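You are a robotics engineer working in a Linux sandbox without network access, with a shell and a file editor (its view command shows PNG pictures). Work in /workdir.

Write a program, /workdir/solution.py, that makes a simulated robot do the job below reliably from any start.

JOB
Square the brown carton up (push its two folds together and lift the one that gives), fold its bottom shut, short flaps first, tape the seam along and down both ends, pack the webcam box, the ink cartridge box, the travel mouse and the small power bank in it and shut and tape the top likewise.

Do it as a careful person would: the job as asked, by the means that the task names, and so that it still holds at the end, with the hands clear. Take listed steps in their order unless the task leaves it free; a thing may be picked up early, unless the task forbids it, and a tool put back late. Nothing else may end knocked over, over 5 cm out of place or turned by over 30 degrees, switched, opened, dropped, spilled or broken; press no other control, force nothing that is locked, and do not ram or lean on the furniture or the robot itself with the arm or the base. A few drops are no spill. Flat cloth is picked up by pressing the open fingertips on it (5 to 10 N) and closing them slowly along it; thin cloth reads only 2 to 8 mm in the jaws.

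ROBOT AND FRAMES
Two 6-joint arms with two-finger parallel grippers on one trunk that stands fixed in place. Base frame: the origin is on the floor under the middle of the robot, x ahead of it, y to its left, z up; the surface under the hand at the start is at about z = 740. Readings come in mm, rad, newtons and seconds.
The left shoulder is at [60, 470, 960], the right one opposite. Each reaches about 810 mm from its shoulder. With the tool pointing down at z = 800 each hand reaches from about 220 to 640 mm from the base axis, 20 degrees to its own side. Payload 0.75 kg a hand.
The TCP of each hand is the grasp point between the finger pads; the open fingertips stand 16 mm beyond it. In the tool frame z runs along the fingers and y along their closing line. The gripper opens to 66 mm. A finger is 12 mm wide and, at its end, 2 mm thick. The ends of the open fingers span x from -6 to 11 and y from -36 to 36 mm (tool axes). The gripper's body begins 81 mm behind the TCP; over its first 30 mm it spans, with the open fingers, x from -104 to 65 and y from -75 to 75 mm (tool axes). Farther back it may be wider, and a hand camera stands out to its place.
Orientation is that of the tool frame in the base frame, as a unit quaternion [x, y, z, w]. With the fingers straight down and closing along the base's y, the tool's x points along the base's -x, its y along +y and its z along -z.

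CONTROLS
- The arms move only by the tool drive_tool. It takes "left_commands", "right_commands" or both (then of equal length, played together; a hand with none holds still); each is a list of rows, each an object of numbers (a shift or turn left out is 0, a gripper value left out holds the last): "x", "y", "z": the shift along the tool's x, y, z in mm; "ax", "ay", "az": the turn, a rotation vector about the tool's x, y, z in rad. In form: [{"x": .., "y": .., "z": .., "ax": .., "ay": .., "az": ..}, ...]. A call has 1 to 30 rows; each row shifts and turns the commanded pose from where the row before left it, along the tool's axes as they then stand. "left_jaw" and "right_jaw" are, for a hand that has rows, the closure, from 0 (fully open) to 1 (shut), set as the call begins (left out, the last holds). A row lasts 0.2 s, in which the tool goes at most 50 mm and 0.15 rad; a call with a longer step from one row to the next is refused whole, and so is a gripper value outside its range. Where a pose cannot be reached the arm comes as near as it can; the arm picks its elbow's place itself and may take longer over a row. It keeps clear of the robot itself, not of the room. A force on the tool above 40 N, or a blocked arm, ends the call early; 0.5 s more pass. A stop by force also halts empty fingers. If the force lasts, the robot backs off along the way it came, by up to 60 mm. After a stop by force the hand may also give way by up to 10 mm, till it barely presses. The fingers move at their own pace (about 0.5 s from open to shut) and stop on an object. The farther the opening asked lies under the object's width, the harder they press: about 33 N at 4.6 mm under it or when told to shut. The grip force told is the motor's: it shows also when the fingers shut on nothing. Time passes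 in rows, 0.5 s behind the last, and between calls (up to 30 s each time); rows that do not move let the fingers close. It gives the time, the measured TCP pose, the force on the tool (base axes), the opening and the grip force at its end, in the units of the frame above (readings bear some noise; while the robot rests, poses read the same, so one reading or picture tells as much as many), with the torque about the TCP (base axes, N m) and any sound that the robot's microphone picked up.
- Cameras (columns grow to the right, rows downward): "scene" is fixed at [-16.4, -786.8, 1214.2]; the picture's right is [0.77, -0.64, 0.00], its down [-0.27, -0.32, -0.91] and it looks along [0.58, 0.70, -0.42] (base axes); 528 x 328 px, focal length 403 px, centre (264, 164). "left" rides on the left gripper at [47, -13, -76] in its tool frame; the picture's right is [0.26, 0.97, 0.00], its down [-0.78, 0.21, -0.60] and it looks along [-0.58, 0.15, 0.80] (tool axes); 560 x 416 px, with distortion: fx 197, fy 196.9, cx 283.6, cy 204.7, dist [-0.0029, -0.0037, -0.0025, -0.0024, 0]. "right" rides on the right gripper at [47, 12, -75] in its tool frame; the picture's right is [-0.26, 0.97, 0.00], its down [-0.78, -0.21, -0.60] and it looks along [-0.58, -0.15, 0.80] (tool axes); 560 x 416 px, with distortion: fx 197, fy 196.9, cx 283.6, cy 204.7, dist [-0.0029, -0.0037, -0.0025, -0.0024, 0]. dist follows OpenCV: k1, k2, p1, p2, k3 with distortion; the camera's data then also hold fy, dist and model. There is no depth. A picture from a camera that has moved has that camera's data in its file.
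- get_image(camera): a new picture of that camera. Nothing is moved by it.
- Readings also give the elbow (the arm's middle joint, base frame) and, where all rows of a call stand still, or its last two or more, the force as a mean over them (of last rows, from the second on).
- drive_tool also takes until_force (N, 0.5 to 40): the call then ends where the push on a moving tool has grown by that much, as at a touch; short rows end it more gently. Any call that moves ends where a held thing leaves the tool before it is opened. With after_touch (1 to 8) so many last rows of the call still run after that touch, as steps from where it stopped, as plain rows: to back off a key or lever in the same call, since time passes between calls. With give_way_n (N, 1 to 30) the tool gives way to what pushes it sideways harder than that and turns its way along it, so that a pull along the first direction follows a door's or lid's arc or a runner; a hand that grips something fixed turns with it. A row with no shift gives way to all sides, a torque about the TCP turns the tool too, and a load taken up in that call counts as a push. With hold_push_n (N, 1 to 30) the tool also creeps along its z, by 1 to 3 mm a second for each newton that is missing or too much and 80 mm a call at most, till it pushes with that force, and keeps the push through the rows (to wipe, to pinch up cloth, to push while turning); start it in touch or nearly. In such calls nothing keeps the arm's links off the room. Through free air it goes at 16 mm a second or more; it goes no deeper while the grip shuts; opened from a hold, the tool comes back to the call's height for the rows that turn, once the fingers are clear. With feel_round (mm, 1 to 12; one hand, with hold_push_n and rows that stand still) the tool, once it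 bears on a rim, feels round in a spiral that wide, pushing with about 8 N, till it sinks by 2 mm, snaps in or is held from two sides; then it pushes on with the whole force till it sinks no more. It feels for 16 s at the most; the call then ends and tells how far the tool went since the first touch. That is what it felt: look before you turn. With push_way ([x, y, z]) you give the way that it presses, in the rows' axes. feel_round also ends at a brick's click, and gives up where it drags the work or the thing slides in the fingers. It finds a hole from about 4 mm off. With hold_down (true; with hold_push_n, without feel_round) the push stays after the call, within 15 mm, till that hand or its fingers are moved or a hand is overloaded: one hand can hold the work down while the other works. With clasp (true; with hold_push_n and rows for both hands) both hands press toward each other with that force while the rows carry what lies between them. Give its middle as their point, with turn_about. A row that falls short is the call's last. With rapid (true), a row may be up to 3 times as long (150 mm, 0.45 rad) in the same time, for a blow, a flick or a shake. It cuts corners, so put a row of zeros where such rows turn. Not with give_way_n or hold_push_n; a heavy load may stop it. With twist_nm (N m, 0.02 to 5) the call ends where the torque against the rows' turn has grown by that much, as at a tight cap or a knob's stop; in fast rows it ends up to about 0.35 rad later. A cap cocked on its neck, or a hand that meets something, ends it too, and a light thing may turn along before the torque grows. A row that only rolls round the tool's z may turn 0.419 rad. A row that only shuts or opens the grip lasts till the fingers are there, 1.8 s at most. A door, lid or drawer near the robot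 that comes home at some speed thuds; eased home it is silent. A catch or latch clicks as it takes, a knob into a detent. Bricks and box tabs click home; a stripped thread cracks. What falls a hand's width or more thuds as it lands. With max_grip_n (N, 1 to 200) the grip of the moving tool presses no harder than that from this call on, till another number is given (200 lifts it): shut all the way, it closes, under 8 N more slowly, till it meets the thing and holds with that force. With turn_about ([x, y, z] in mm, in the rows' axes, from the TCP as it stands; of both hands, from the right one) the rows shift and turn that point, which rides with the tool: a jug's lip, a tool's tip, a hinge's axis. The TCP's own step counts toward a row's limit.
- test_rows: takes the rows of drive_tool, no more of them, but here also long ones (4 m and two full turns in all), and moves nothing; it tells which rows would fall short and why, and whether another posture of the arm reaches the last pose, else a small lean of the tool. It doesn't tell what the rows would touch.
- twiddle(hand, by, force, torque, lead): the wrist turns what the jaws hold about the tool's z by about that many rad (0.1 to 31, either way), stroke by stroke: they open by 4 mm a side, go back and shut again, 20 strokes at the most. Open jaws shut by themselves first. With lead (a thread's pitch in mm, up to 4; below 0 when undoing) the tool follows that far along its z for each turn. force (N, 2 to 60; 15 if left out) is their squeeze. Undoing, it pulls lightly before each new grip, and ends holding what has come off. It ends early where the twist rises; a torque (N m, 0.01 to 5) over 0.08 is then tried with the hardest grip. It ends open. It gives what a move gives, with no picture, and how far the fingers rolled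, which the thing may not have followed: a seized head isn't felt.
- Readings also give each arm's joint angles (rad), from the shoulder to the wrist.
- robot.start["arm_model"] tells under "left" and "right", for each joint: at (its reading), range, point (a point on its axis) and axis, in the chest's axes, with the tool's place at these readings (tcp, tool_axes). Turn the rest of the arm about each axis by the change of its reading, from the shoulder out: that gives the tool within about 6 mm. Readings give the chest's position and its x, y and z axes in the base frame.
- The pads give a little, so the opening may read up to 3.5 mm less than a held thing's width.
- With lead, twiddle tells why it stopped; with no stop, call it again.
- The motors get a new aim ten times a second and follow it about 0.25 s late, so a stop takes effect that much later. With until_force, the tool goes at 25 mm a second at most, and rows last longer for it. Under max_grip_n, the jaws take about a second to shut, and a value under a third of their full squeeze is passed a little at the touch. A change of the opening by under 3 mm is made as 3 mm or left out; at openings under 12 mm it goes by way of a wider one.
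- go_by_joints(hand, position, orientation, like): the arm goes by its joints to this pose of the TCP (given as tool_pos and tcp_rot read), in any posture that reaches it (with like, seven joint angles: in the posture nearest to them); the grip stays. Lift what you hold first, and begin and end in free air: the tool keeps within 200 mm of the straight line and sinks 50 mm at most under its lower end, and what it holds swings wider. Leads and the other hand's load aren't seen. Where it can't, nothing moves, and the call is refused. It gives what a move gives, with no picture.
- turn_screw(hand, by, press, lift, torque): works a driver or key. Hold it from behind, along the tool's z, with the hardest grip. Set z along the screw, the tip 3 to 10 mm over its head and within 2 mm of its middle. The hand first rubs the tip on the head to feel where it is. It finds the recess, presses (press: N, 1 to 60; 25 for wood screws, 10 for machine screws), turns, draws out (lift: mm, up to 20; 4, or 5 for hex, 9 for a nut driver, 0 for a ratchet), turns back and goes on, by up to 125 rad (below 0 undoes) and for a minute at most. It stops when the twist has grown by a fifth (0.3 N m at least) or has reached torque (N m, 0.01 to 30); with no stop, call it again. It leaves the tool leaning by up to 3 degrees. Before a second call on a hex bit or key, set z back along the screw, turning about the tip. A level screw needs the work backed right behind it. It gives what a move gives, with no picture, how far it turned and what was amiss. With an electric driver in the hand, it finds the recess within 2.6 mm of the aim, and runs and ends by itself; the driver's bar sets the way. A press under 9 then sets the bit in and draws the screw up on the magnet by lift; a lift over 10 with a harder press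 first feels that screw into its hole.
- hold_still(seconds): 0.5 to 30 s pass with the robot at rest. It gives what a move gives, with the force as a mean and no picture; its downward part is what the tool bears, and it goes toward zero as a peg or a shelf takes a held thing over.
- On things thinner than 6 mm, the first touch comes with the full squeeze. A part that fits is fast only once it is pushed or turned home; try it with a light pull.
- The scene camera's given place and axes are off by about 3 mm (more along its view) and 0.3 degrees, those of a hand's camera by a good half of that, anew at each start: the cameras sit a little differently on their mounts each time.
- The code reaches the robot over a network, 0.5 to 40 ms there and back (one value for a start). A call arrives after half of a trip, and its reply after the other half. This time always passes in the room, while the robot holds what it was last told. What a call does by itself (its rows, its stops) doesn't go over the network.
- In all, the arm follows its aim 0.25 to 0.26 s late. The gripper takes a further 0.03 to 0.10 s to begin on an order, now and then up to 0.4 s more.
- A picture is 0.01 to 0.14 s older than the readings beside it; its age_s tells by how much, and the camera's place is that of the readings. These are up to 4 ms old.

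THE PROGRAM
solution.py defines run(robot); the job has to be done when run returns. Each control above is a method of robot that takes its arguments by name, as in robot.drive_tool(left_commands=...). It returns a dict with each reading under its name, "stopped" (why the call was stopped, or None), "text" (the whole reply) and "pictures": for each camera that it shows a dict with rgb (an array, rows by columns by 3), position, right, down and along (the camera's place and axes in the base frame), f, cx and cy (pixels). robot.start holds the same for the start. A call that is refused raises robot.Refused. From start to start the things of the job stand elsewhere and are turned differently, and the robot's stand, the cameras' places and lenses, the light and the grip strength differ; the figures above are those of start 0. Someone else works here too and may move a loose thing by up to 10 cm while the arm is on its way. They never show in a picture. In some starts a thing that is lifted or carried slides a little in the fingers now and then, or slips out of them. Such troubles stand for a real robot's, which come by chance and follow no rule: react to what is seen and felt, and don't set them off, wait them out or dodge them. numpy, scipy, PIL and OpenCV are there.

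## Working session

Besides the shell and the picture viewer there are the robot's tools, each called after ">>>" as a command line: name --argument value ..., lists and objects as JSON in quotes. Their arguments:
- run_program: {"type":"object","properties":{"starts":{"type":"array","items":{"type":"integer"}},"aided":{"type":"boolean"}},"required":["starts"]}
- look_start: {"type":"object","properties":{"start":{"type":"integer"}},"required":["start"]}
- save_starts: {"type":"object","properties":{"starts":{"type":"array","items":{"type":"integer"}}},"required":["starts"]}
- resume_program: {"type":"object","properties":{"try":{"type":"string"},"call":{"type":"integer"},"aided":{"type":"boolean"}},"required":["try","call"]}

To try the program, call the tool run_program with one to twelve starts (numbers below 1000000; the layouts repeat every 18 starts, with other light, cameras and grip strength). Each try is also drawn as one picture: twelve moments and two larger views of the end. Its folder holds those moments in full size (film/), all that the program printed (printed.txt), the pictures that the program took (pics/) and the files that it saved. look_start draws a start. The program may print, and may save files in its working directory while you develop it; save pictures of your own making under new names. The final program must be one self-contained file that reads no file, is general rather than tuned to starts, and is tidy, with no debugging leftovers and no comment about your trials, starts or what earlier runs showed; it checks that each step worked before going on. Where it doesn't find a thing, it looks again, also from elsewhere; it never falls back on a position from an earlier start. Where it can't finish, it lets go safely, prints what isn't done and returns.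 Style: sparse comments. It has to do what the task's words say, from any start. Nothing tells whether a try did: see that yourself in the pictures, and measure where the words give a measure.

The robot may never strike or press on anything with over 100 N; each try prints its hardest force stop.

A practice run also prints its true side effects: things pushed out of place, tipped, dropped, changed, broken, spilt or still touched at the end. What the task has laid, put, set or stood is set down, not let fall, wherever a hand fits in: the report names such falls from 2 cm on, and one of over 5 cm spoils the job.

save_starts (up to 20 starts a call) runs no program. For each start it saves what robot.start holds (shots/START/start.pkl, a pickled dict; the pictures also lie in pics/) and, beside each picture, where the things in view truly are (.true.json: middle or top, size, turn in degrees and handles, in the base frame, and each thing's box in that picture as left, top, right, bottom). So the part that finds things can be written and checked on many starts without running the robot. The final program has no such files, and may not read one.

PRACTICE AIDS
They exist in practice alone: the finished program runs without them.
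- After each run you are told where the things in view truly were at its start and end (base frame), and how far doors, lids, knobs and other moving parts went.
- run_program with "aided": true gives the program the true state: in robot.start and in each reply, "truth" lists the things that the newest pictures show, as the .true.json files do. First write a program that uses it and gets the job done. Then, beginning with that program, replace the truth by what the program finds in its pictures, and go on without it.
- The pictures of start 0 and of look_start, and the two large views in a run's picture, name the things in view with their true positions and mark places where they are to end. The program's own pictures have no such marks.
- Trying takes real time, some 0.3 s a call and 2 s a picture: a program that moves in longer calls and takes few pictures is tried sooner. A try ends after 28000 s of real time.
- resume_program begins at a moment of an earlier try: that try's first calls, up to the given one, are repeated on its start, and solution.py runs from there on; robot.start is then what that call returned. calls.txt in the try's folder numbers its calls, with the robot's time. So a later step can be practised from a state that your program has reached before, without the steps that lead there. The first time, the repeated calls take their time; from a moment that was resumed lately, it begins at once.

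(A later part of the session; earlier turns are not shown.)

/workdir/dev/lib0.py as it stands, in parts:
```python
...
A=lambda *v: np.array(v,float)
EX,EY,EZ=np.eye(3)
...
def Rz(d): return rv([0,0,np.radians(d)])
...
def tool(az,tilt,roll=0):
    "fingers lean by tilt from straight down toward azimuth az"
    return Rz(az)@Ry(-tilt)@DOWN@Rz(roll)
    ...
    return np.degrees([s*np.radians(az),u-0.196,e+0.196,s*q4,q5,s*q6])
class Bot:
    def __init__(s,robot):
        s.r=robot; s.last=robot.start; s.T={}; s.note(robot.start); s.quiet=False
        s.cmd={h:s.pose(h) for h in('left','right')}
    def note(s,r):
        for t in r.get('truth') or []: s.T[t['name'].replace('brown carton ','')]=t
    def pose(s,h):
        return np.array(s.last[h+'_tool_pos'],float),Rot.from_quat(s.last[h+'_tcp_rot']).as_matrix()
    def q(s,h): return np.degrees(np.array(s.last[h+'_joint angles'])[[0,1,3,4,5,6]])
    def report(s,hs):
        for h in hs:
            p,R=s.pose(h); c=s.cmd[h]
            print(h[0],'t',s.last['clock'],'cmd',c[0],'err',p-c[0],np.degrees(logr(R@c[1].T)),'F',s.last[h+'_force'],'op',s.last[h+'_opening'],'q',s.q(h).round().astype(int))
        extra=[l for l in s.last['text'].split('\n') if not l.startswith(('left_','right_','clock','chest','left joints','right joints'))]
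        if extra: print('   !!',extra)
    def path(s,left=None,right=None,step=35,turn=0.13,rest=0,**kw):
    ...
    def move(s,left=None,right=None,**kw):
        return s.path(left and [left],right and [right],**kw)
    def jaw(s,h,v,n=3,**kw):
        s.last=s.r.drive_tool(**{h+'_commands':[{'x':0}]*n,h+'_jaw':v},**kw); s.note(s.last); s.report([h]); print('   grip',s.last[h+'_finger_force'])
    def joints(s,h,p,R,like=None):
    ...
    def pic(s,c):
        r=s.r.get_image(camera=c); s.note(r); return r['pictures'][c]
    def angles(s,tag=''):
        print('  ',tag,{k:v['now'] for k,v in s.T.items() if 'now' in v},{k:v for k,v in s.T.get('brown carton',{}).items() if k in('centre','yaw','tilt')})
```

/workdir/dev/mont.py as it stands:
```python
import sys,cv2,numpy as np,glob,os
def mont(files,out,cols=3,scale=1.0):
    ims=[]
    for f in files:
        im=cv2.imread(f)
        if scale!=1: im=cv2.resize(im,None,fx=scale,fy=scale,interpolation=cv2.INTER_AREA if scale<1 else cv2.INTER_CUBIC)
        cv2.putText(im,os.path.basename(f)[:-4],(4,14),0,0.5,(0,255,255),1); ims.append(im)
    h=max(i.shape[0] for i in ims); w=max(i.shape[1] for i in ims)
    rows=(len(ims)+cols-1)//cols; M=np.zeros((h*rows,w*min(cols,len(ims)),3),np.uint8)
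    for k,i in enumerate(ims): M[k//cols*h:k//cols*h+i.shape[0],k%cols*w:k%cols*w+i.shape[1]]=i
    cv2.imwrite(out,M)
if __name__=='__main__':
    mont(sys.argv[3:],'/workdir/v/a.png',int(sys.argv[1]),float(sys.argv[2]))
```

View /workdir/v/a.png

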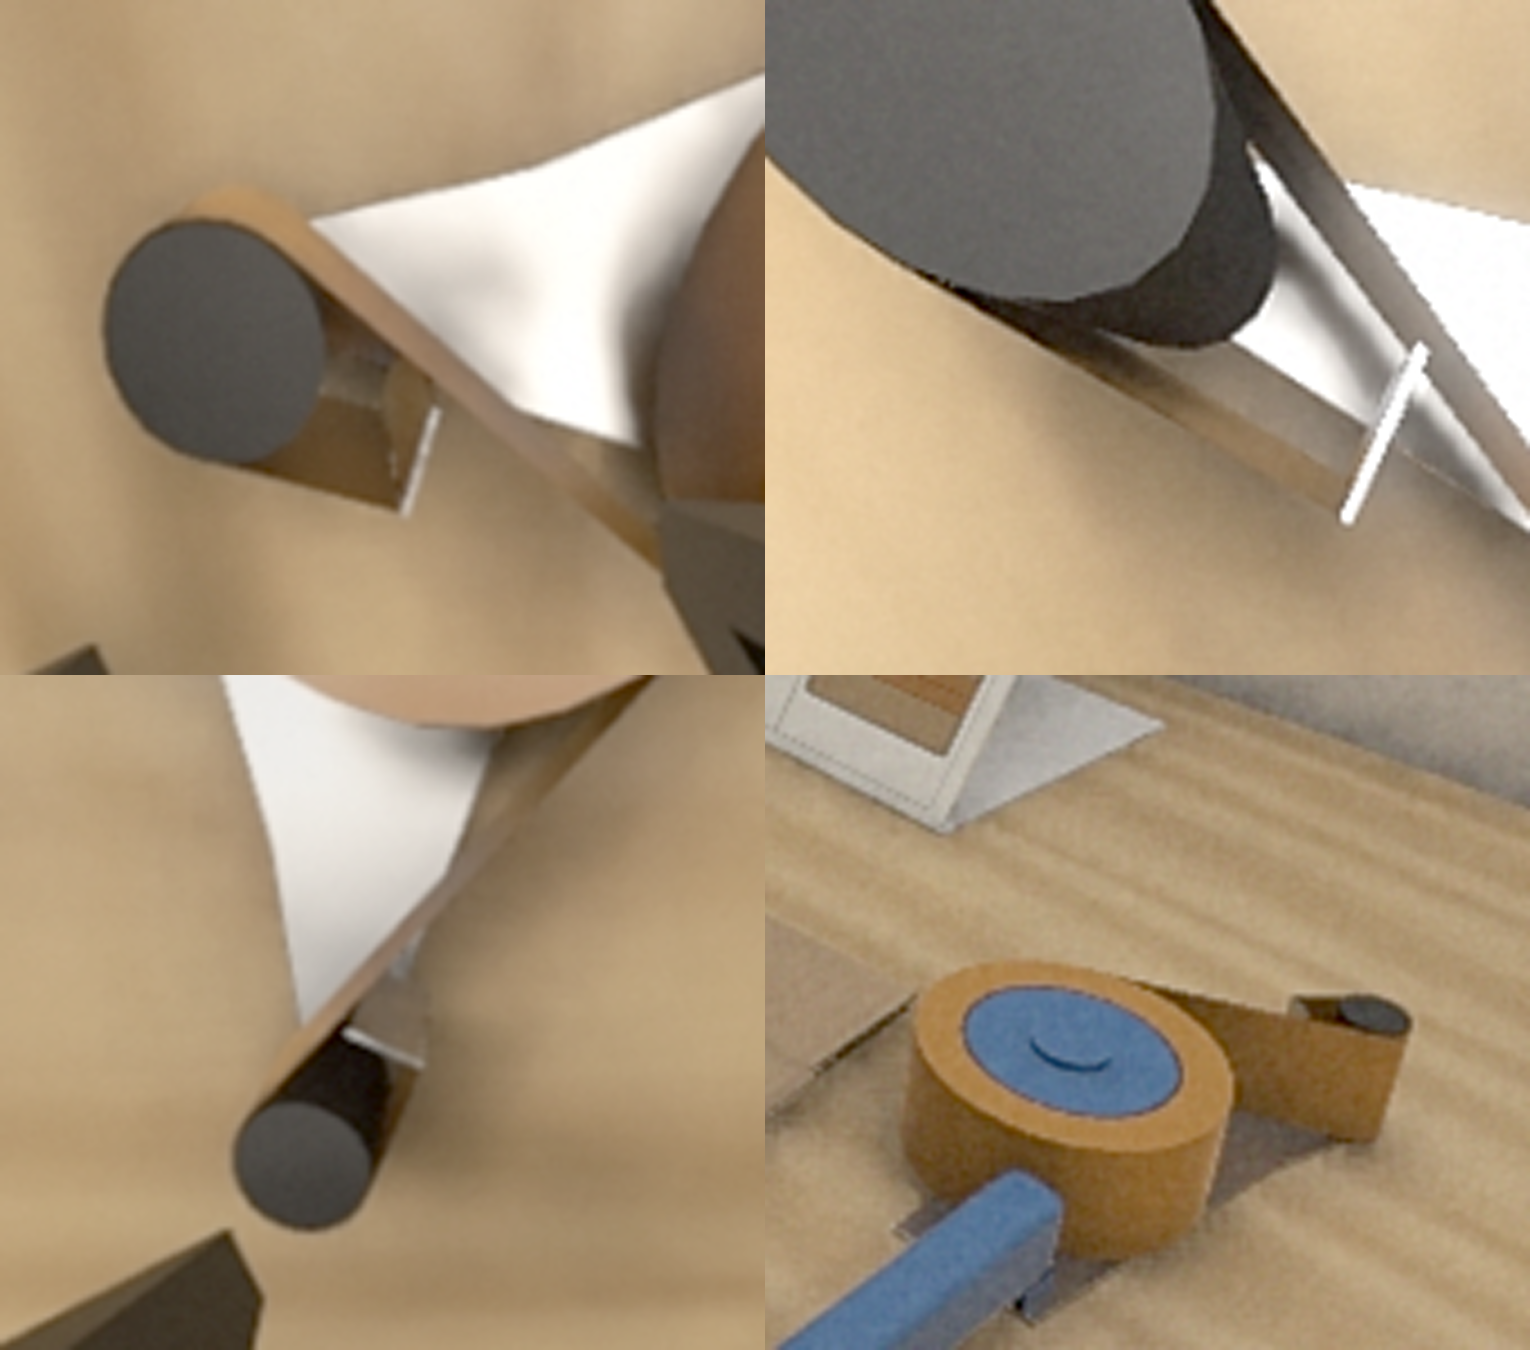

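```bash
cd /workdir
cat > dev/e1.py <<'EOF'
def at(tip,R): return (tip-R@A(3,0,16),R)
def run(robot):
    b=Bot(robot)
    c=b.T['brown carton']; C=A(*c['centre'][:2],740); yaw=c['yaw']; e=Rz(yaw)@EX
    L=C-110*e; H=C+110*e
    RL=tool(yaw,30); RR=tool(yaw+180,40,0)
    b.move(left=at(L-20*e+60*EZ,RL),right=at(H+175*e+60*EZ,RR),left_jaw=1,right_jaw=1)
    b.move(left=at(L-14*e+2*EZ,RL),right=at(H+170*e+2*EZ,RR),step=15)
    b.pic('left');b.pic('right');b.pic('scene')
    b.move(left=at(L-2*e+0*EZ,RL),right=at(H+143*e+0*EZ,RR),step=8); b.angles()
    b.pic('left');b.pic('right');b.pic('scene')
    for a in (5,12,25,45):
        b.move(right=at(H+138*(e*np.cos(np.radians(a))+EZ*np.sin(np.radians(a))),RR),step=10); b.angles(a)
    b.pic('left');b.pic('right');b.pic('scene')
EOF
cat dev/lib0.py dev/e1.py > solution.py
```

```text
(no output)
```

>>> run_program --starts '[17]' --aided true

```text
start 17: the program ran to its end; ended at 12 s after 16 calls; force stops 0; side effects: spares carton is still touched; spares carton right is still touched; spares carton back is still touched; spares carton left is still touched; picture: runs/004_start17/film.png
truly, at the start (base frame, mm): brown carton middle [430.0, -156.0, 742.0], turned -78.0 degrees; webcam box middle [330.0, 61.0, 765.0], turned -174.0 degrees; brown carton inside top [386.0, -165.0, 818.0], turned -78.0 degrees; ink cartridge box middle [507.0, 255.0, 764.0], turned 125.0 degrees; travel mouse middle [452.0, 78.0, 756.0], turned -115.0 degrees; small power bank middle [588.0, 127.0, 751.0], turned 7.0 degrees; brown carton left wall middle [422.0, -122.0, 748.0], turned to 2.0 degrees (shut 90.0, open 0.0); brown carton left bottom flap middle [339.0, -139.0, 748.0], turned to 0.0 degrees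 (shut 90.0, open 0.0); brown carton back bottom flap middle [374.0, -321.0, 751.0], turned to 0.0 degrees (shut 90.0, open 0.0); brown carton front bottom flap middle [343.0, -175.0, 742.0], turned to 0.0 degrees (shut 90.0, open 0.0); brown carton back wall middle [461.0, -303.0, 751.0], turned to 178.0 degrees (shut 90.0, open 0.0); brown carton left top flap middle [505.0, -104.0, 748.0], turned to 0.0 degrees (shut 90.0, open 0.0); brown carton right bottom flap middle [385.0, -355.0, 744.0], turned to -0.0 degrees (shut 90.0, open 0.0); brown carton right wall middle [468.0, -337.0, 744.0], turned to 2.0 degrees (shut 90.0, open 0.0); brown carton front top flap middle [517.0, -138.0, 742.0], turned to 0.0 degrees (shut 90.0, open 0.0); brown carton back top flap middle [548.0, -284.0, 751.0], turned to 0.0 degrees (shut 90.0, open 0.0)
truly, at the end (base frame, mm): brown carton middle [424.0, -152.0, 743.0], turned -81.0 degrees; webcam box middle [330.0, 61.0, 765.0], turned -174.0 degrees; ink cartridge box middle [507.0, 255.0, 764.0], turned 125.0 degrees; travel mouse middle [452.0, 78.0, 756.0], turned -115.0 degrees; small power bank middle [588.0, 127.0, 751.0], turned 7.0 degrees; brown carton left wall middle [416.0, -102.0, 793.0], turned to 37.8 degrees (shut 90.0, open 0.0); brown carton right wall middle [451.0, -321.0, 787.0], turned to 37.8 degrees (shut 90.0, open 0.0); brown carton left top flap middle [500.0, -89.0, 793.0], turned to 0.0 degrees (shut 90.0, open 0.0); brown carton right top flap middle [535.0, -308.0, 787.0], turned to -0.0 degrees (shut 90.0, open 0.0); brown carton back wall middle [443.0, -271.0, 837.0], turned to 142.2 degrees (shut 90.0, open 0.0); brown carton left bottom flap middle [332.0, -115.0, 793.0], turned to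 0.0 degrees (shut 90.0, open 0.0); brown carton right bottom flap middle [367.0, -335.0, 787.0], turned to -0.0 degrees (shut 90.0, open 0.0); brown carton front top flap middle [512.0, -139.0, 743.0], turned to -0.0 degrees (shut 90.0, open 0.0); brown carton back top flap middle [530.0, -257.0, 837.0], turned to 0.0 degrees (shut 90.0, open 0.0); brown carton front bottom flap middle [336.0, -166.0, 743.0], turned to 0.2 degrees (shut 90.0, open 0.0); brown carton back bottom flap middle [355.0, -284.0, 837.0], turned to 0.0 degrees (shut 90.0, open 0.0)
truly, parts that move: brown carton left wall turns from 90 (shut) to 0 (open) degrees: 2 at the start, 2 to 37.8 on the way, 37.8 at the end; brown carton left bottom flap turns from 90 (shut) to 0 (open) degrees: 0 at the start, 0 to 0 on the way, 0 at the end; brown carton back bottom flap turns from 90 (shut) to 0 (open) degrees: 0 at the start, 0 to 0 on the way, 0 at the end; brown carton front bottom flap turns from 90 (shut) to 0 (open) degrees: 0 at the start, 0 to 0.2 on the way, 0.2 at the end; brown carton back wall turns from 90 (shut) to 0 (open) degrees: 178 at the start, 142.2 to 178 on the way, 142.2 at the end; brown carton left top flap turns from 90 (shut) to 0 (open) degrees: 0 at the start, 0 to 0 on the way, 0 at the end; brown carton right bottom flap turns from 90 (shut) to 0 (open) degrees: -0 at the start, -0 to -0 on the way, -0 at the end; brown carton right wall turns from 90 (shut) to 0 (open) degrees: 2 at the start, 2 to 37.8 on the way, 37.8 at the end
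err [3.7 1.2 8.7] [ 0.6 -0.5 -0.5] F [-9.9, 0.9, 14.9] op 0.0 q [ -12   45   90   40   69 -136]
l t 6.6 cmd [405.6 -41.2 755.4] err [3.9 1.6 5.4] [-0.4 -0.3 -0. ] F [-6.5, 10.3, 6.1] op 0.0 q [ 51  52  71  25  32 -45]
r t 6.6 cmd [ 484.3 -411.3  754.2] err [ 10.8 -21.5   8.3] [ 0.2 -1.5 -2.4] F [5.8, -11.4, 12.0] op 0.0 q [ -11   45   91   41   66 -136]
    {'left wall': 2.0, 'left bottom flap': 0.0, 'back bottom flap': 0.0, 'front bottom flap': 0.0, 'back wall': 178.0, 'left top flap': 0.0, 'right bottom flap': -0.0, 'right wall': 2.0, 'front top flap': 0.0, 'back top flap': 0.0, 'right top flap': -0.0} {'centre': [430.0, -159.0, 742.0], 'yaw': -78.0, 'tilt': 0}
r t 7.7 cmd [ 483.1 -405.9  766.2] err [  7.  -19.8  -3.6] [ 0.2 -0.6 -2.4] F [9.5, -9.5, -3.4] op 0.0 q [ -10   44   93   42   66 -136]
   5 {'left wall': 2.0, 'left bottom flap': 0.0, 'back bottom flap': 0.0, 'front bottom flap': 0.0, 'back wall': 178.0, 'left top flap': 0.0, 'right bottom flap': -0.0, 'right wall': 2.0, 'front top flap': 0.0, 'back top flap': 0.0, 'right top flap': -0.0} {'centre': [430.0, -158.0, 742.0], 'yaw': -78.0, 'tilt': 0}
r t 8.6 cmd [ 482.6 -403.4  782.9] err [  5.8 -20.9  -7.6] [-0.1 -0.4 -2.6] F [10.0, -10.4, -6.4] op 0.0 q [ -10   42   93   41   67 -134]
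   12 {'left wall': 2.0, 'left bottom flap': 0.0, 'back bottom flap': 0.0, 'front bottom flap': 0.0, 'back wall': 178.0, 'left top flap': 0.0, 'right bottom flap': -0.0, 'right wall': 2.0, 'front top flap': 0.0, 'back top flap': 0.0, 'right top flap': -0.0} {'centre': [428.0, -157.0, 745.0], 'yaw': -79.0, 'tilt': 2}
r t 10.0 cmd [ 480.5 -393.7  812.5] err [  7.3 -27.2  -8.3] [-0.2 -0.6 -3.1] F [10.8, -12.1, -5.9] op 0.0 q [ -10   38   94   41   68 -132]
   25 {'left wall': 2.0, 'left bottom flap': 0.0, 'back bottom flap': 0.0, 'front bottom flap': 0.0, 'back wall': 178.0, 'left top flap': 0.0, 'right bottom flap': -0.0, 'right wall': 2.0, 'front top flap': 0.0, 'back top flap': 0.0, 'right top flap': -0.0} {'centre': [427.0, -156.0, 754.0], 'yaw': -80.0, 'tilt': 6}
r t 11.5 cmd [ 474.8 -366.9  851.8] err [  9.5 -31.5  -3.7] [-0.6 -0.7 -3.3] F [9.4, -9.3, -2.5] op 0.0 q [  -7   31   96   41   70 -126]
   45 {'left wall': 28.6, 'left bottom flap': 0.0, 'back bottom flap': 0.0, 'front bottom flap': 0.0, 'back wall': 151.4, 'left top flap': 0.0, 'right bottom flap': -0.0, 'right wall': 28.6, 'front top flap': 0.0, 'back top flap': -0.0, 'right top flap': -0.0} {'centre': [424.0, -153.0, 747.0], 'yaw': -81.0, 'tilt': 3}
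```

```bash
cd /workdir/runs/004_start17/pics; head -8 ../printed.txt | cut -c1-200; python3 /workdir/dev/mont.py 3 1 $(ls *.png | tail -9 | sed -n '1,3p;7,9p')
```

```text
l t 3.7 cmd [401.8 -23.6 815.4] err [-4.1 -0.7  0.8] [ 0.2  0.2 -0.4] F [-7.3, 9.0, 2.7] op 0.0 q [ 51  43  77  23  36 -43]
r t 3.7 cmd [ 490.9 -442.6  814.2] err [-1.4  6.4 -0.1] [ 0.7  0.3 -0.3] F [-8.9, 2.4, 2.5] op 0.0 q [ -12   39   91   39   74 -132]
l t 5.0 cmd [403.1 -29.4 757.4] err [-1.3  0.4  3.3] [ 0.1  0.1 -0.2] F [-8.5, 10.4, 7.0] op 0.0 q [ 51  50  75  26  31 -47]
r t 5.0 cmd [ 489.9 -437.7  756.2] err [3.7 1.2 8.7] [ 0.6 -0.5 -0.5] F [-9.9, 0.9, 14.9] op 0.0 q [ -12   45   90   40   69 -136]
l t 6.6 cmd [405.6 -41.2 755.4] err [3.9 1.6 5.4] [-0.4 -0.3 -0. ] F [-6.5, 10.3, 6.1] op 0.0 q [ 51  52  71  25  32 -45]
r t 6.6 cmd [ 484.3 -411.3  754.2] err [ 10.8 -21.5   8.3] [ 0.2 -1.5 -2.4] F [5.8, -11.4, 12.0] op 0.0 q [ -11   45   91   41   66 -136]
    {'left wall': 2.0, 'left bottom flap': 0.0, 'back bottom flap': 0.0, 'front bottom flap': 0.0, 'back wall': 178.0, 'left top flap': 0.0, 'right bottom flap': -0.0, 'right wall': 2.0, 'front top fl
r t 7.7 cmd [ 483.1 -405.9  766.2] err [  7.  -19.8  -3.6] [ 0.2 -0.6 -2.4] F [9.5, -9.5, -3.4] op 0.0 q [ -10   44   93   42   66 -136]
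```

View /workdir/v/a.png

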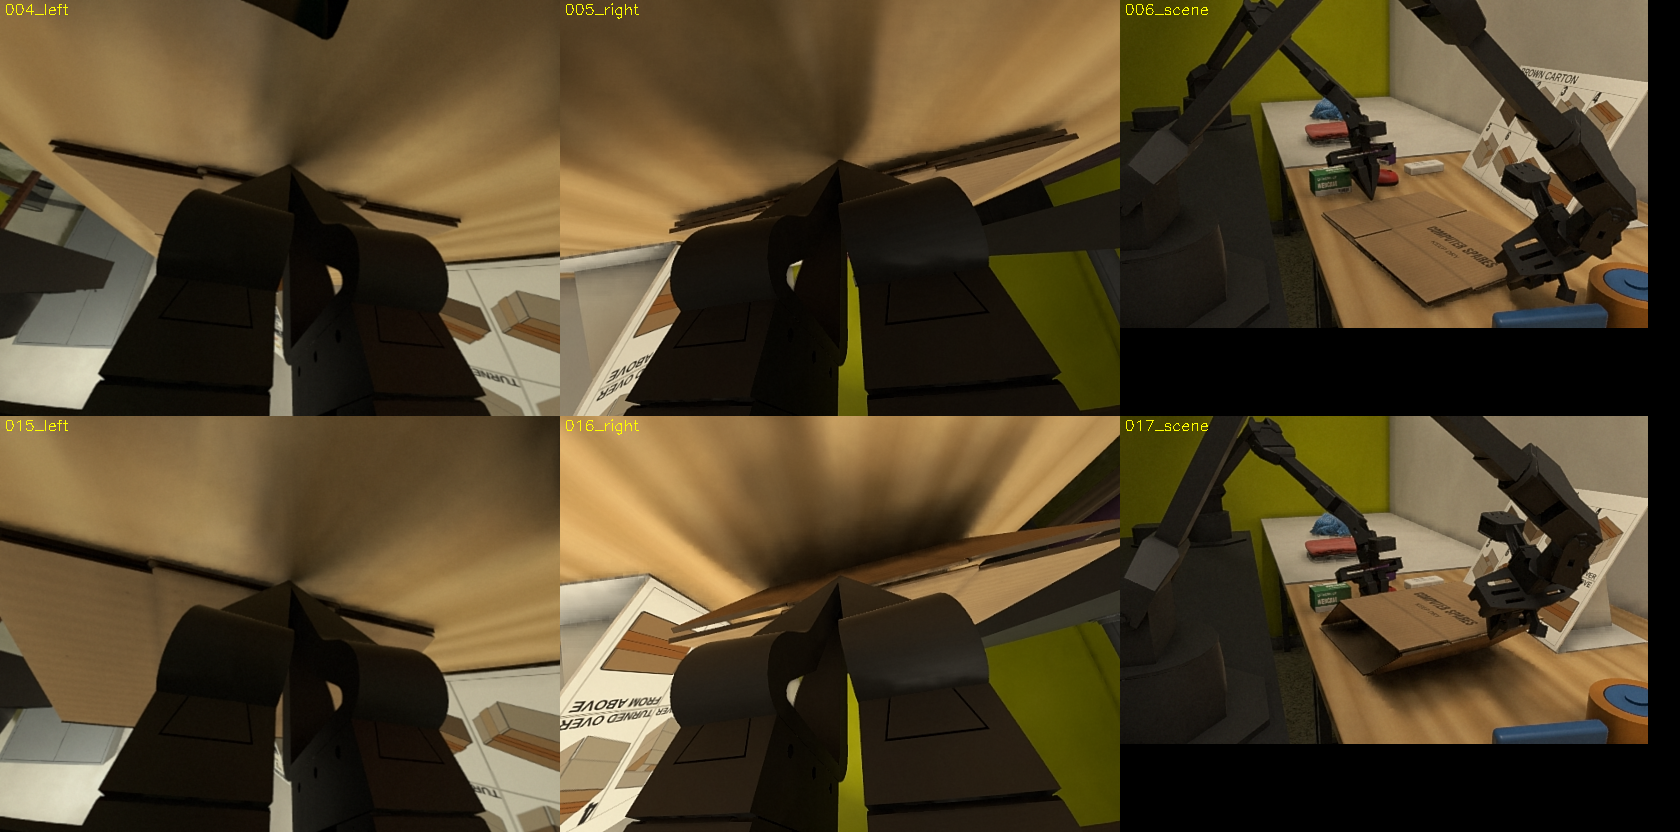

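```bash
cd /workdir && python3 - <<'EOF'
s=open('dev/lib0.py').read()
s=s.replace("class Bot:","""def log(*a):
    with open('log.txt','a') as f: print(*a,file=f)
def at(tip,R): return (tip-R@A(3,0,16),R)
class Bot:""")
s=s.replace("print(h[0],'t'","log(h[0],'t'").replace("if extra: print(","if extra: log(").replace("print('   grip'","log('   grip'")
s=s[:s.index("    def angles")]+'''    def angles(s,tag=''):
        g=lambda n: s.T.get(n,{}).get('now')
        c=s.T.get('brown carton',{})
        log('  >>',tag,'wall',g('right wall'),g('left wall'),'B',[g(n+' bottom flap') for n in('left','right','front','back')],'T',[g(n+' top flap') for n in('left','right','front','back')],c.get('centre'),c.get('yaw'),c.get('tilt'))
    def wait(s,t):
        s.last=s.r.hold_still(seconds=t); s.note(s.last)
'''
open('dev/lib0.py','w').write(s)
EOF
cat > dev/e1.py <<'EOF'
def run(robot):
    b=Bot(robot)
    C=A(430,-156,740); yaw=-78; e=Rz(yaw)@EX
    L=C-110*e; H=C+110*e
    RL=tool(yaw,30); RR=tool(yaw+180,40,0)
    arc=lambda a,r: H+r*(e*np.cos(np.radians(a))+EZ*np.sin(np.radians(a)))
    b.cmd={'left':at(L-2*e,RL),'right':at(arc(45,138),RR)}
    b.wait(1);b.angles('wait')
    b.move(right=at(arc(60,140),RR),step=10); b.angles(60)
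    RL=tool(yaw,47);RR=tool(yaw+180,60)
    b.move(left=at(L-2*e,RL),right=at(arc(75,140),RR),step=10); b.angles(75)
    b.move(right=at(arc(90,135),RR),step=10); b.angles(90)
    b.wait(1);b.angles('wait');b.pic('scene')
    b.move(right=at(arc(105,130),RR),step=10); b.angles(105)
    b.wait(1);b.angles('wait');b.pic('scene')
    for a in (80,60,40):
        b.move(right=at(arc(a,135),RR),step=10); b.angles(a)
    b.move(right=at(arc(30,190),RR),step=10); b.angles('off')
    b.wait(3);b.angles('wait');b.pic('scene')
    b.wait(10);b.angles('wait')
EOF
cat dev/lib0.py dev/e1.py > solution.py
```

```text
(no output)
```

>>> resume_program --try "004_start17" --call 16 --aided true

```text
start 17: the program ran to its end; ended at 43 s after 16 calls; force stops 0; side effects: none; picture: runs/005_start17/film.png
truly, at the start (base frame, mm): brown carton middle [430.0, -156.0, 742.0], turned -78.0 degrees; webcam box middle [330.0, 61.0, 765.0], turned -174.0 degrees; brown carton inside top [386.0, -165.0, 818.0], turned -78.0 degrees; ink cartridge box middle [507.0, 255.0, 764.0], turned 125.0 degrees; travel mouse middle [452.0, 78.0, 756.0], turned -115.0 degrees; small power bank middle [588.0, 127.0, 751.0], turned 7.0 degrees; brown carton left wall middle [422.0, -122.0, 748.0], turned to 2.0 degrees (shut 90.0, open 0.0); brown carton left bottom flap middle [339.0, -139.0, 748.0], turned to 0.0 degrees (shut 90.0, open 0.0); brown carton back bottom flap middle [374.0, -321.0, 751.0], turned to 0.0 degrees (shut 90.0, open 0.0); brown carton front bottom flap middle [343.0, -175.0, 742.0], turned to 0.0 degrees (shut 90.0, open 0.0); brown carton back wall middle [461.0, -303.0, 751.0], turned to 178.0 degrees (shut 90.0, open 0.0); brown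 carton left top flap middle [505.0, -104.0, 748.0], turned to 0.0 degrees (shut 90.0, open 0.0); brown carton right bottom flap middle [385.0, -355.0, 744.0], turned to -0.0 degrees (shut 90.0, open 0.0); brown carton right wall middle [468.0, -337.0, 744.0], turned to 2.0 degrees (shut 90.0, open 0.0); brown carton front top flap middle [517.0, -138.0, 742.0], turned to 0.0 degrees (shut 90.0, open 0.0); brown carton back top flap middle [548.0, -284.0, 751.0], turned to 0.0 degrees (shut 90.0, open 0.0)
truly, at the end (base frame, mm): brown carton middle [416.0, -157.0, 742.0], turned -83.0 degrees; webcam box middle [328.0, 60.0, 765.0], turned -175.0 degrees; brown carton inside top [372.0, -162.0, 818.0], turned -83.0 degrees; ink cartridge box middle [507.0, 255.0, 764.0], turned 125.0 degrees; travel mouse middle [452.0, 78.0, 756.0], turned -115.0 degrees; small power bank middle [588.0, 127.0, 751.0], turned 7.0 degrees; brown carton left wall middle [411.0, -113.0, 779.0], turned to 26.4 degrees (shut 90.0, open 0.0); brown carton left top flap middle [496.0, -103.0, 779.0], turned to 0.0 degrees (shut 90.0, open 0.0); brown carton right wall middle [437.0, -334.0, 775.0], turned to 26.4 degrees (shut 90.0, open 0.0); brown carton left bottom flap middle [327.0, -123.0, 779.0], turned to 0.0 degrees (shut 90.0, open 0.0); brown carton right top flap middle [521.0, -324.0, 775.0], turned to -0.0 degrees (shut 90.0, open 0.0); brown carton front top flap middle [505.0, -146.0, 742.0], turned to 0.1 degrees (shut 90.0, open 0.0); brown carton back wall middle [432.0, -290.0, 812.0], turned to 153.6 degrees (shut 90.0, open 0.0); brown carton back top flap middle [520.0, -280.0, 812.0], turned to 0.0 degrees (shut 90.0, open 0.0); brown carton front bottom flap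 middle [328.0, -167.0, 742.0], turned to 0.7 degrees (shut 90.0, open 0.0); blue tape gun middle [554.0, -538.0, 769.0], turned -10.0 degrees
truly, parts that move: brown carton left wall turns from 90 (shut) to 0 (open) degrees: 2 at the start, 2 to 74.5 on the way, 26.4 at the end; brown carton left bottom flap turns from 90 (shut) to 0 (open) degrees: 0 at the start, 0 to 0 on the way, 0 at the end; brown carton back bottom flap turns from 90 (shut) to 0 (open) degrees: 0 at the start, 0 to 0 on the way, 0 at the end; brown carton front bottom flap turns from 90 (shut) to 0 (open) degrees: 0 at the start, 0 to 0.7 on the way, 0.7 at the end; brown carton back wall turns from 90 (shut) to 0 (open) degrees: 178 at the start, 105.5 to 178 on the way, 153.6 at the end; brown carton left top flap turns from 90 (shut) to 0 (open) degrees: 0 at the start, 0 to 0 on the way, 0 at the end; brown carton right bottom flap turns from 90 (shut) to 0 (open) degrees: -0 at the start, -0 to -0 on the way, -0 at the end; brown carton right wall turns from 90 (shut) to 0 (open) degrees: 2 at the start, 2 to 74.5 on the way, 26.4 at the end
```

```bash
cd /workdir/runs; d=$(ls -d 0* | tail -1); ls $d; cat $d/log.txt; cd $d/pics;  python3 /workdir/dev/mont.py 3 1 $(ls *scene.png | tail -3)
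```

```text
calls.txt
film
film.png
log.txt
pics
printed.txt
solution.py
  >> wait wall 37.9 37.9 B [0.0, -0.0, 0.2, None] T [0.0, -0.0, -0.0, 0.0] [424.0, -153.0, 743.0] -81.0 1
r t 14.6 cmd [ 469.1 -339.9  875.4] err [ 11.9 -22.6   2.8] [-0.  -1.4 -2.6] F [9.7, -9.4, 5.3] op 0.0 q [  -3   27   97   42   70 -122]
  >> 60 wall 52.9 52.9 B [0.0, -0.0, 0.2, None] T [0.0, -0.0, -0.0, 0.0] [424.0, -153.0, 743.0] -81.0 1
l t 16.1 cmd [404.7 -37.  753.1] err [21.  10.5  7.9] [-0.2 -0.6  1.6] F [-1.7, 12.8, 12.3] op 0.0 q [  47   50   84   84   21 -105]
r t 16.1 cmd [ 463.  -311.1  885.8] err [ 13.4 -10.5  16.2] [ 1.3 -1.9 -2.3] F [3.1, -5.7, 13.2] op 0.0 q [  -3   31   97   60   81 -131]
  >> 75 wall 74.5 74.5 B [0.0, -0.0, 0.2, None] T [0.0, -0.0, 0.0, 0.0] [424.0, -152.0, 745.0] -81.0 2
r t 17.5 cmd [ 455.4 -275.7  885.6] err [ 3.7 -2.2  3.8] [ 0.4 -1.  -0.2] F [2.1, -1.3, 2.6] op 0.0 q [   3   31  100   62   77 -131]
  >> 90 wall 49.1 49.1 B [0.0, -0.0, 0.2, 0.0] T [0.0, -0.0, 0.1, 0.0] [419.0, -146.0, 790.0] -83.0 23
  >> wait wall 40.6 40.6 B [0.0, -0.0, 0.2, 0.0] T [0.0, -0.0, 0.1, 0.0] [419.0, -145.0, 793.0] -83.0 25
r t 20.4 cmd [ 448.4 -242.8  876.2] err [  9.9 -10.3   6.8] [ 0.4 -1.2 -1.5] F [0.8, -6.8, 6.5] op 0.0 q [   6   32  101   65   73 -131]
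  >> 105 wall 37.4 37.4 B [0.0, -0.0, 0.2, 0.0] T [0.0, -0.0, 0.1, 0.0] [416.0, -139.0, 804.0] -84.0 31
  >> wait wall 37.4 37.4 B [0.0, -0.0, 0.2, 0.0] T [0.0, -0.0, 0.1, 0.0] [416.0, -139.0, 804.0] -84.0 31
r t 23.7 cmd [ 460.3 -298.6  883.5] err [-1.1  1.8  1.5] [ 0.5  0.3 -0.5] F [-10.4, 1.1, 2.4] op 0.0 q [   0   32  100   61   78 -131]
  >> 80 wall 37.3 37.3 B [0.0, -0.0, 0.2, 0.0] T [0.0, -0.0, 0.1, 0.0] [418.0, -148.0, 786.0] -84.0 21
r t 25.3 cmd [ 469.5 -341.7  867.5] err [-2.3  4.1  1.1] [ 0.6  0.3 -0.4] F [-9.4, 1.2, 2.5] op 0.0 q [  -5   36   97   58   81 -134]
  >> 60 wall 37.3 37.3 B [0.0, -0.0, 0.2, 0.0] T [0.0, -0.0, 0.1, 0.0] [417.0, -154.0, 769.0] -84.0 12
r t 26.8 cmd [ 476.9 -376.8  837.4] err [-0.7  4.7  2.4] [ 0.7  0.3 -0.5] F [-10.4, 2.0, 3.0] op 0.0 q [  -9   41   93   55   83 -138]
  >> 40 wall 37.3 37.3 B [0.0, -0.0, 0.2, 0.0] T [0.0, -0.0, 0.1, 0.0] [416.0, -157.0, 750.0] -84.0 4
r t 28.8 cmd [ 489.7 -436.6  845.6] err [-0.2  4.7  2. ] [ 1.  -0.2  0. ] F [-10.8, 4.3, 2.4] op 0.0 q [ -16   44   85   51   90 -137]
  >> off wall 26.4 26.4 B [0.0, -0.0, 0.7, 0.0] T [0.0, -0.0, 0.1, 0.0] [416.0, -157.0, 742.0] -83.0 0
  >> wait wall 26.4 26.4 B [0.0, -0.0, 0.7, 0.0] T [0.0, -0.0, 0.1, 0.0] [416.0, -157.0, 742.0] -83.0 0
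  >> wait wall 26.4 26.4 B [0.0, -0.0, 0.7, 0.0] T [0.0, -0.0, 0.1, 0.0] [416.0, -157.0, 742.0] -83.0 0
```

View /workdir/v/a.png

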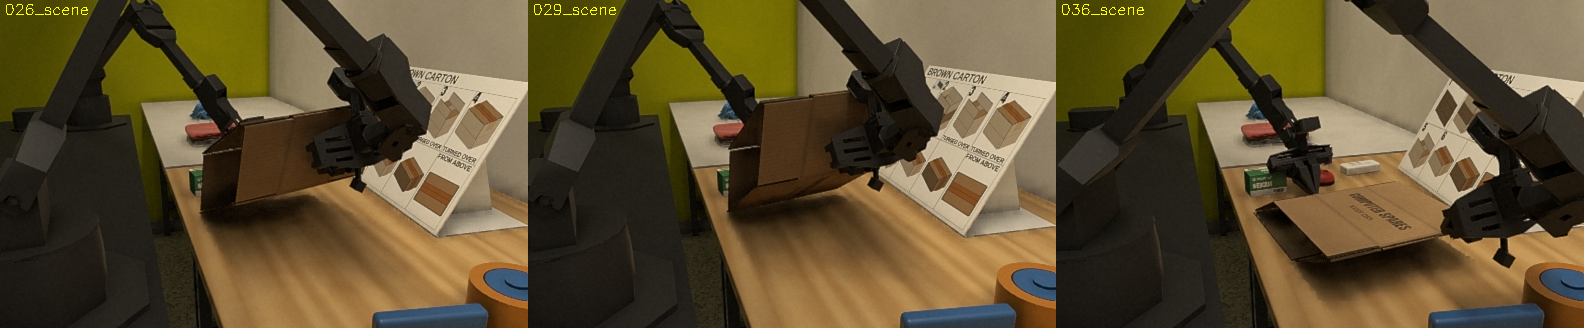

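```bash
cd /workdir
cat > dev/e1.py <<'EOF'
def gun(b,tag):
    g=b.T['blue tape gun']; p,R=b.pose('right')
    log('  gun',tag,g['centre'],g['yaw'],g['tilt'],g['handles'],g['size'],'in tool: c',R.T@(g['centre']-p),'h',R.T@(g['handles'][0]-p))
def run(robot):
    b=Bot(robot)
    b.move(right=(A(400,-480,930),tool(0,0)));b.pic('right')
    g=b.T['blue tape gun'];yaw=g['yaw'];h=np.array(g['handles'][0]);gun(b,'start')
    R=tool(yaw,0);p=h+Rz(yaw)@A(45,0,-8)
    b.move(right=(p+60*EZ,R),right_jaw=0.2)
    b.move(right=(p,R),step=15);b.pic('right')
    b.jaw('right',1,5);b.pic('right');gun(b,'grip')
    b.move(right=(p+60*EZ,R),step=15);gun(b,'lift')
    b.move(right=(p+200*EZ,R),step=25);gun(b,'lift');b.pic('right');b.pic('scene')
    b.wait(3);gun(b,'wait')
EOF
cat dev/lib0.py dev/e1.py > solution.py
cat > dev/show.sh <<'EOF'
#!/bin/bash
# show.sh n cols scale pattern : log of the last run and a montage of its last n pictures
cd /workdir/runs; d=$(ls -d [0-9]* | sort -n | tail -1); echo $d
[ -f $d/log.txt ] && tail -${L:-60} $d/log.txt | cut -c1-${W:-220}
cd $d/pics; python3 /workdir/dev/mont.py ${2:-3} ${3:-1} $(ls *${4}.png | sort -n | tail -${1:-3})
EOF
chmod +x dev/show.sh
```

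```text
(no output)
```

>>> run_program --starts '[13]' --aided true

```text
start 13: the program ran to its end; ended at 14 s after 12 calls; force stops 0; side effects: spares gun is still touched; picture: runs/006_start13/film.png
truly, at the start (base frame, mm): brown carton middle [501.0, -37.0, 742.0], turned -84.0 degrees; webcam box middle [617.0, 174.0, 765.0], turned -30.0 degrees; brown carton inside top [457.0, -42.0, 818.0], turned -84.0 degrees; ink cartridge box middle [528.0, 272.0, 764.0], turned 177.0 degrees; travel mouse middle [496.0, 129.0, 756.0], turned 72.0 degrees; small power bank middle [341.0, 312.0, 751.0], turned 120.0 degrees; brown carton front bottom flap middle [413.0, -47.0, 742.0], turned to 0.0 degrees (shut 90.0, open 0.0); brown carton left bottom flap middle [413.0, -12.0, 748.0], turned to 0.0 degrees (shut 90.0, open 0.0); brown carton back bottom flap middle [429.0, -196.0, 751.0], turned to 0.0 degrees (shut 90.0, open 0.0); brown carton left wall middle [497.0, -2.0, 748.0], turned to 2.0 degrees (shut 90.0, open 0.0); brown carton right bottom flap middle [437.0, -231.0, 744.0], turned to -0.0 degrees (shut 90.0, open 0.0); brown carton back wall middle [518.0, -186.0, 751.0], turned to 178.0 degrees (shut 90.0, open 0.0); brown carton left top flap middle [581.0, 7.0, 748.0], turned to 0.0 degrees (shut 90.0, open 0.0); brown carton front top flap middle [589.0, -27.0, 742.0], turned to 0.0 degrees (shut 90.0, open 0.0); brown carton back top flap middle [606.0, -176.0, 751.0], turned to 0.0 degrees (shut 90.0, open 0.0); brown carton right top flap middle [606.0, -212.0, 744.0], turned to -0.0 degrees (shut 90.0, open 0.0)
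truly, at the end (base frame, mm): brown carton middle [501.0, -37.0, 742.0], turned -84.0 degrees; webcam box middle [617.0, 174.0, 765.0], turned -30.0 degrees; brown carton inside top [457.0, -42.0, 818.0], turned -84.0 degrees; ink cartridge box middle [528.0, 272.0, 764.0], turned 177.0 degrees; travel mouse middle [496.0, 129.0, 756.0], turned 72.0 degrees; small power bank middle [341.0, 312.0, 751.0], turned 120.0 degrees; blue tape gun middle [450.0, -435.0, 917.0], turned 10.0 degrees; brown carton right bottom flap middle [437.0, -231.0, 744.0], turned to -0.0 degrees (shut 90.0, open 0.0); brown carton back bottom flap middle [429.0, -196.0, 751.0], turned to 0.0 degrees (shut 90.0, open 0.0); brown carton right wall middle [522.0, -221.0, 744.0], turned to 2.0 degrees (shut 90.0, open 0.0); brown carton back wall middle [518.0, -186.0, 751.0], turned to 178.0 degrees (shut 90.0, open 0.0); brown carton left bottom flap middle [413.0, -12.0, 748.0], turned to 0.0 degrees (shut 90.0, open 0.0); brown carton left wall middle [497.0, -2.0, 748.0], turned to 2.0 degrees (shut 90.0, open 0.0); brown carton back top flap middle [606.0, -176.0, 751.0], turned to 0.0 degrees (shut 90.0, open 0.0); yellow network plug middle [518.0, -789.0, 746.0], turned -90.0 degrees; brown carton front bottom flap middle [413.0, -47.0, 742.0], turned to 0.0 degrees (shut 90.0, open 0.0)
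truly, parts that move: brown carton front bottom flap turns from 90 (shut) to 0 (open) degrees: 0 at the start, 0 to 0 on the way, 0 at the end; brown carton left bottom flap turns from 90 (shut) to 0 (open) degrees: 0 at the start, 0 to 0 on the way, 0 at the end; brown carton back bottom flap turns from 90 (shut) to 0 (open) degrees: 0 at the start, 0 to 0 on the way, 0 at the end; brown carton left wall turns from 90 (shut) to 0 (open) degrees: 2 at the start, 2 to 2 on the way, 2 at the end; brown carton right bottom flap turns from 90 (shut) to 0 (open) degrees: -0 at the start, -0 to -0 on the way, -0 at the end; brown carton back wall turns from 90 (shut) to 0 (open) degrees: 178 at the start, 178 to 178 on the way, 178 at the end; brown carton left top flap turns from 90 (shut) to 0 (open) degrees: 0 at the start, 0 to 0 on the way, 0 at the end; brown carton front top flap turns from 90 (shut) to 0 (open) degrees: 0 at the start, 0 to 0 on the way, 0 at the end
```

```bash
/workdir/dev/show.sh 4 2
```

```text
006_start13
r t 3.0 cmd [ 400. -480.  930.] err [-0.9  3.6 -0.4] [ 1.1 -0.3 -0.3] F [-0.1, 0.5, 3.6] op 66.1 q [ -2   1 114   1  64  -2]
  gun start [462.0, -436.0, 769.0] 10.0 0 [[373.0, -469.0, 769.0]] [307.0, 125.0, 58.0] in tool: c [-61.7  37.6 161.8] h [ 27.1   4.  160.6]
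r t 4.3 cmd [ 417.3 -461.2  821. ] err [2.1 2.1 3.2] [ 1.2 -0.4 -1.1] F [1.5, -0.3, 3.7] op 52.8 q [  1  16 117   2  46  -9]
r t 5.6 cmd [ 417.3 -461.2  761. ] err [2.2 5.  2.7] [ 1.1 -0.4 -0.8] F [-0.3, -0.5, 3.5] op 52.8 q [  2  25 119   2  36  -9]
r t 7.4 cmd [ 417.3 -461.2  761. ] err [2.4 5.  2.2] [ 1.2 -0.5 -0.5] F [0.7, -0.2, 4.7] op 21.7 q [  2  25 119   2  36 -10]
   grip 29.3
  gun grip [462.0, -432.0, 769.0] 8.0 0 [[372.0, -462.0, 769.0]] [307.0, 125.0, 58.0] in tool: c [-45.8  17.   -4.9] h [47.9  2.3 -6.3]
r t 8.7 cmd [ 417.3 -461.2  821. ] err [ -9.3   4.4 -12.3] [1.  1.9 0.1] F [0.3, 0.7, -10.0] op 21.7 q [  2  18 119   1  45 -10]
  gun lift [452.0, -432.0, 802.0] 9.0 13 [[365.0, -464.0, 824.0]] [307.0, 125.0, 58.0] in tool: c [-47.9  16.6   5.6] h [ 44.    0.8 -14. ]
r t 10.4 cmd [ 417.3 -461.2  961. ] err [ -6.9   3.3 -14.9] [1.  2.2 0.4] F [2.3, 0.1, -9.7] op 21.7 q [  1   4 108   1  71  -9]
  gun lift [450.0, -434.0, 916.0] 10.0 41 [[383.0, -463.0, 976.0]] [307.0, 125.0, 58.0] in tool: c [-44.3  15.6  29. ] h [ 28.9   0.6 -28.9]
  gun wait [450.0, -435.0, 917.0] 10.0 41 [[383.0, -464.0, 977.0]] [307.0, 125.0, 58.0] in tool: c [-44.1  15.5  29.1] h [ 29.    0.3 -28.8]
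```

View /workdir/v/a.png

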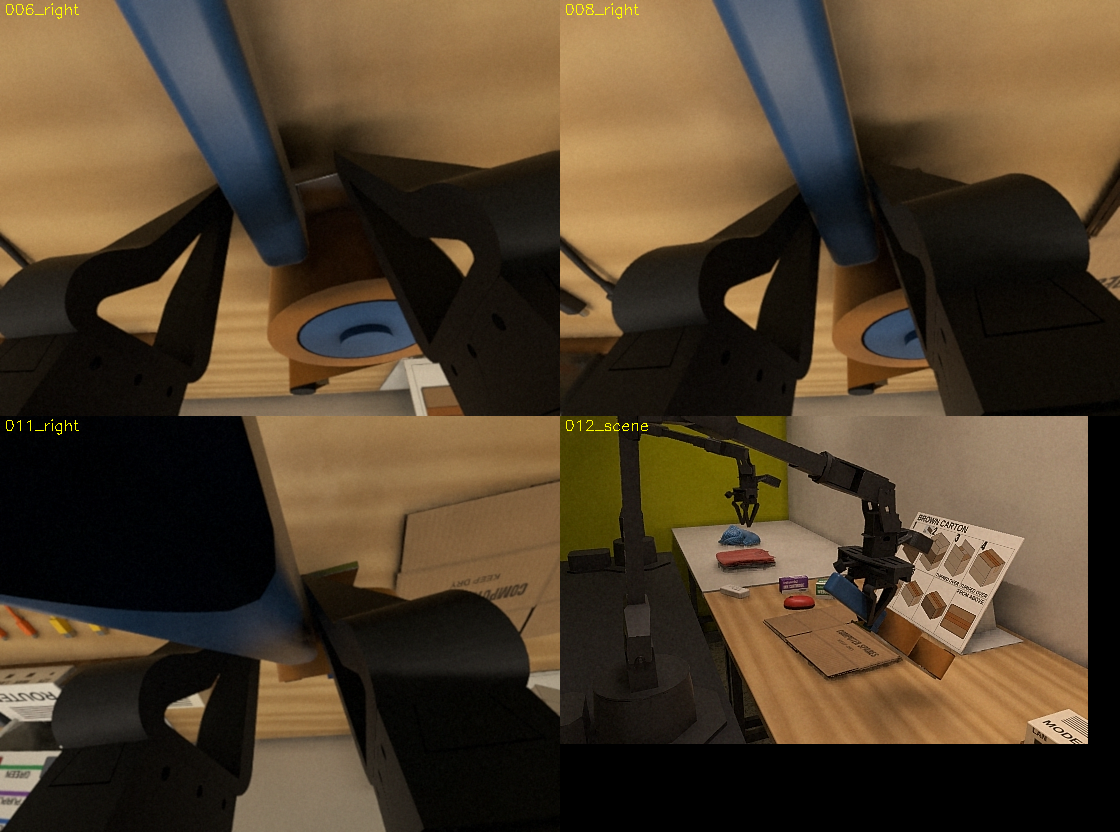

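```bash
cd /workdir && cat > dev/e1.py <<'EOF'
def gun(b,tag):
    g=b.T['blue tape gun']; p,R=b.pose('right')
    log('  gun',tag,g['centre'],g['yaw'],g['tilt'],g['handles'],'in tool: c',R.T@(g['centre']-p),'h',R.T@(g['handles'][0]-p),[k for k in b.T if 'tape' in k])
ps=np.radians(41)
GU=A(-np.cos(ps),0,np.sin(ps));G=np.c_[GU,EY,np.cross(GU,EY)];ROL=A(29,0,-28.8)+G@A(233,-30,0)
def gp(c,az,th):
    s=Rz(az)@EX; t=np.radians(th); u=-s*np.sin(t)-EZ*np.cos(t); v=-s*np.cos(t)+EZ*np.sin(t)
    R=np.c_[u,v,np.cross(u,v)]@G.T
    return (c-R@ROL,R)
def run(robot):
    b=Bot(robot); b.cmd['right']=(A(417.3,-461.2,961),tool(10,0))
    az=96;s=Rz(az)@EX;c=A(530,-280,753+12)
    b.move(right=gp(c+50*EZ,az,0),left=(A(370,-10,830),tool(-55,15)));gun(b,'up');b.pic('left')
    b.move(right=gp(c+15*EZ,az,0),step=10);gun(b,'near')
    b.move(right=gp(c-10*EZ,az,0),step=5);gun(b,'down');b.pic('left')
    b.move(right=gp(c-10*EZ+50*s,az,0),step=10);gun(b,'50');b.angles()
    b.move(right=gp(c-10*EZ+110*s,az,0),step=10);gun(b,'110');b.angles();b.pic('left');b.pic('scene')
    b.move(right=gp(c+50*EZ+110*s,az,0),step=10);gun(b,'lift');b.angles();b.pic('left');b.pic('scene')
EOF
cat dev/lib0.py dev/e1.py > solution.py
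```

```text
(no output)
```

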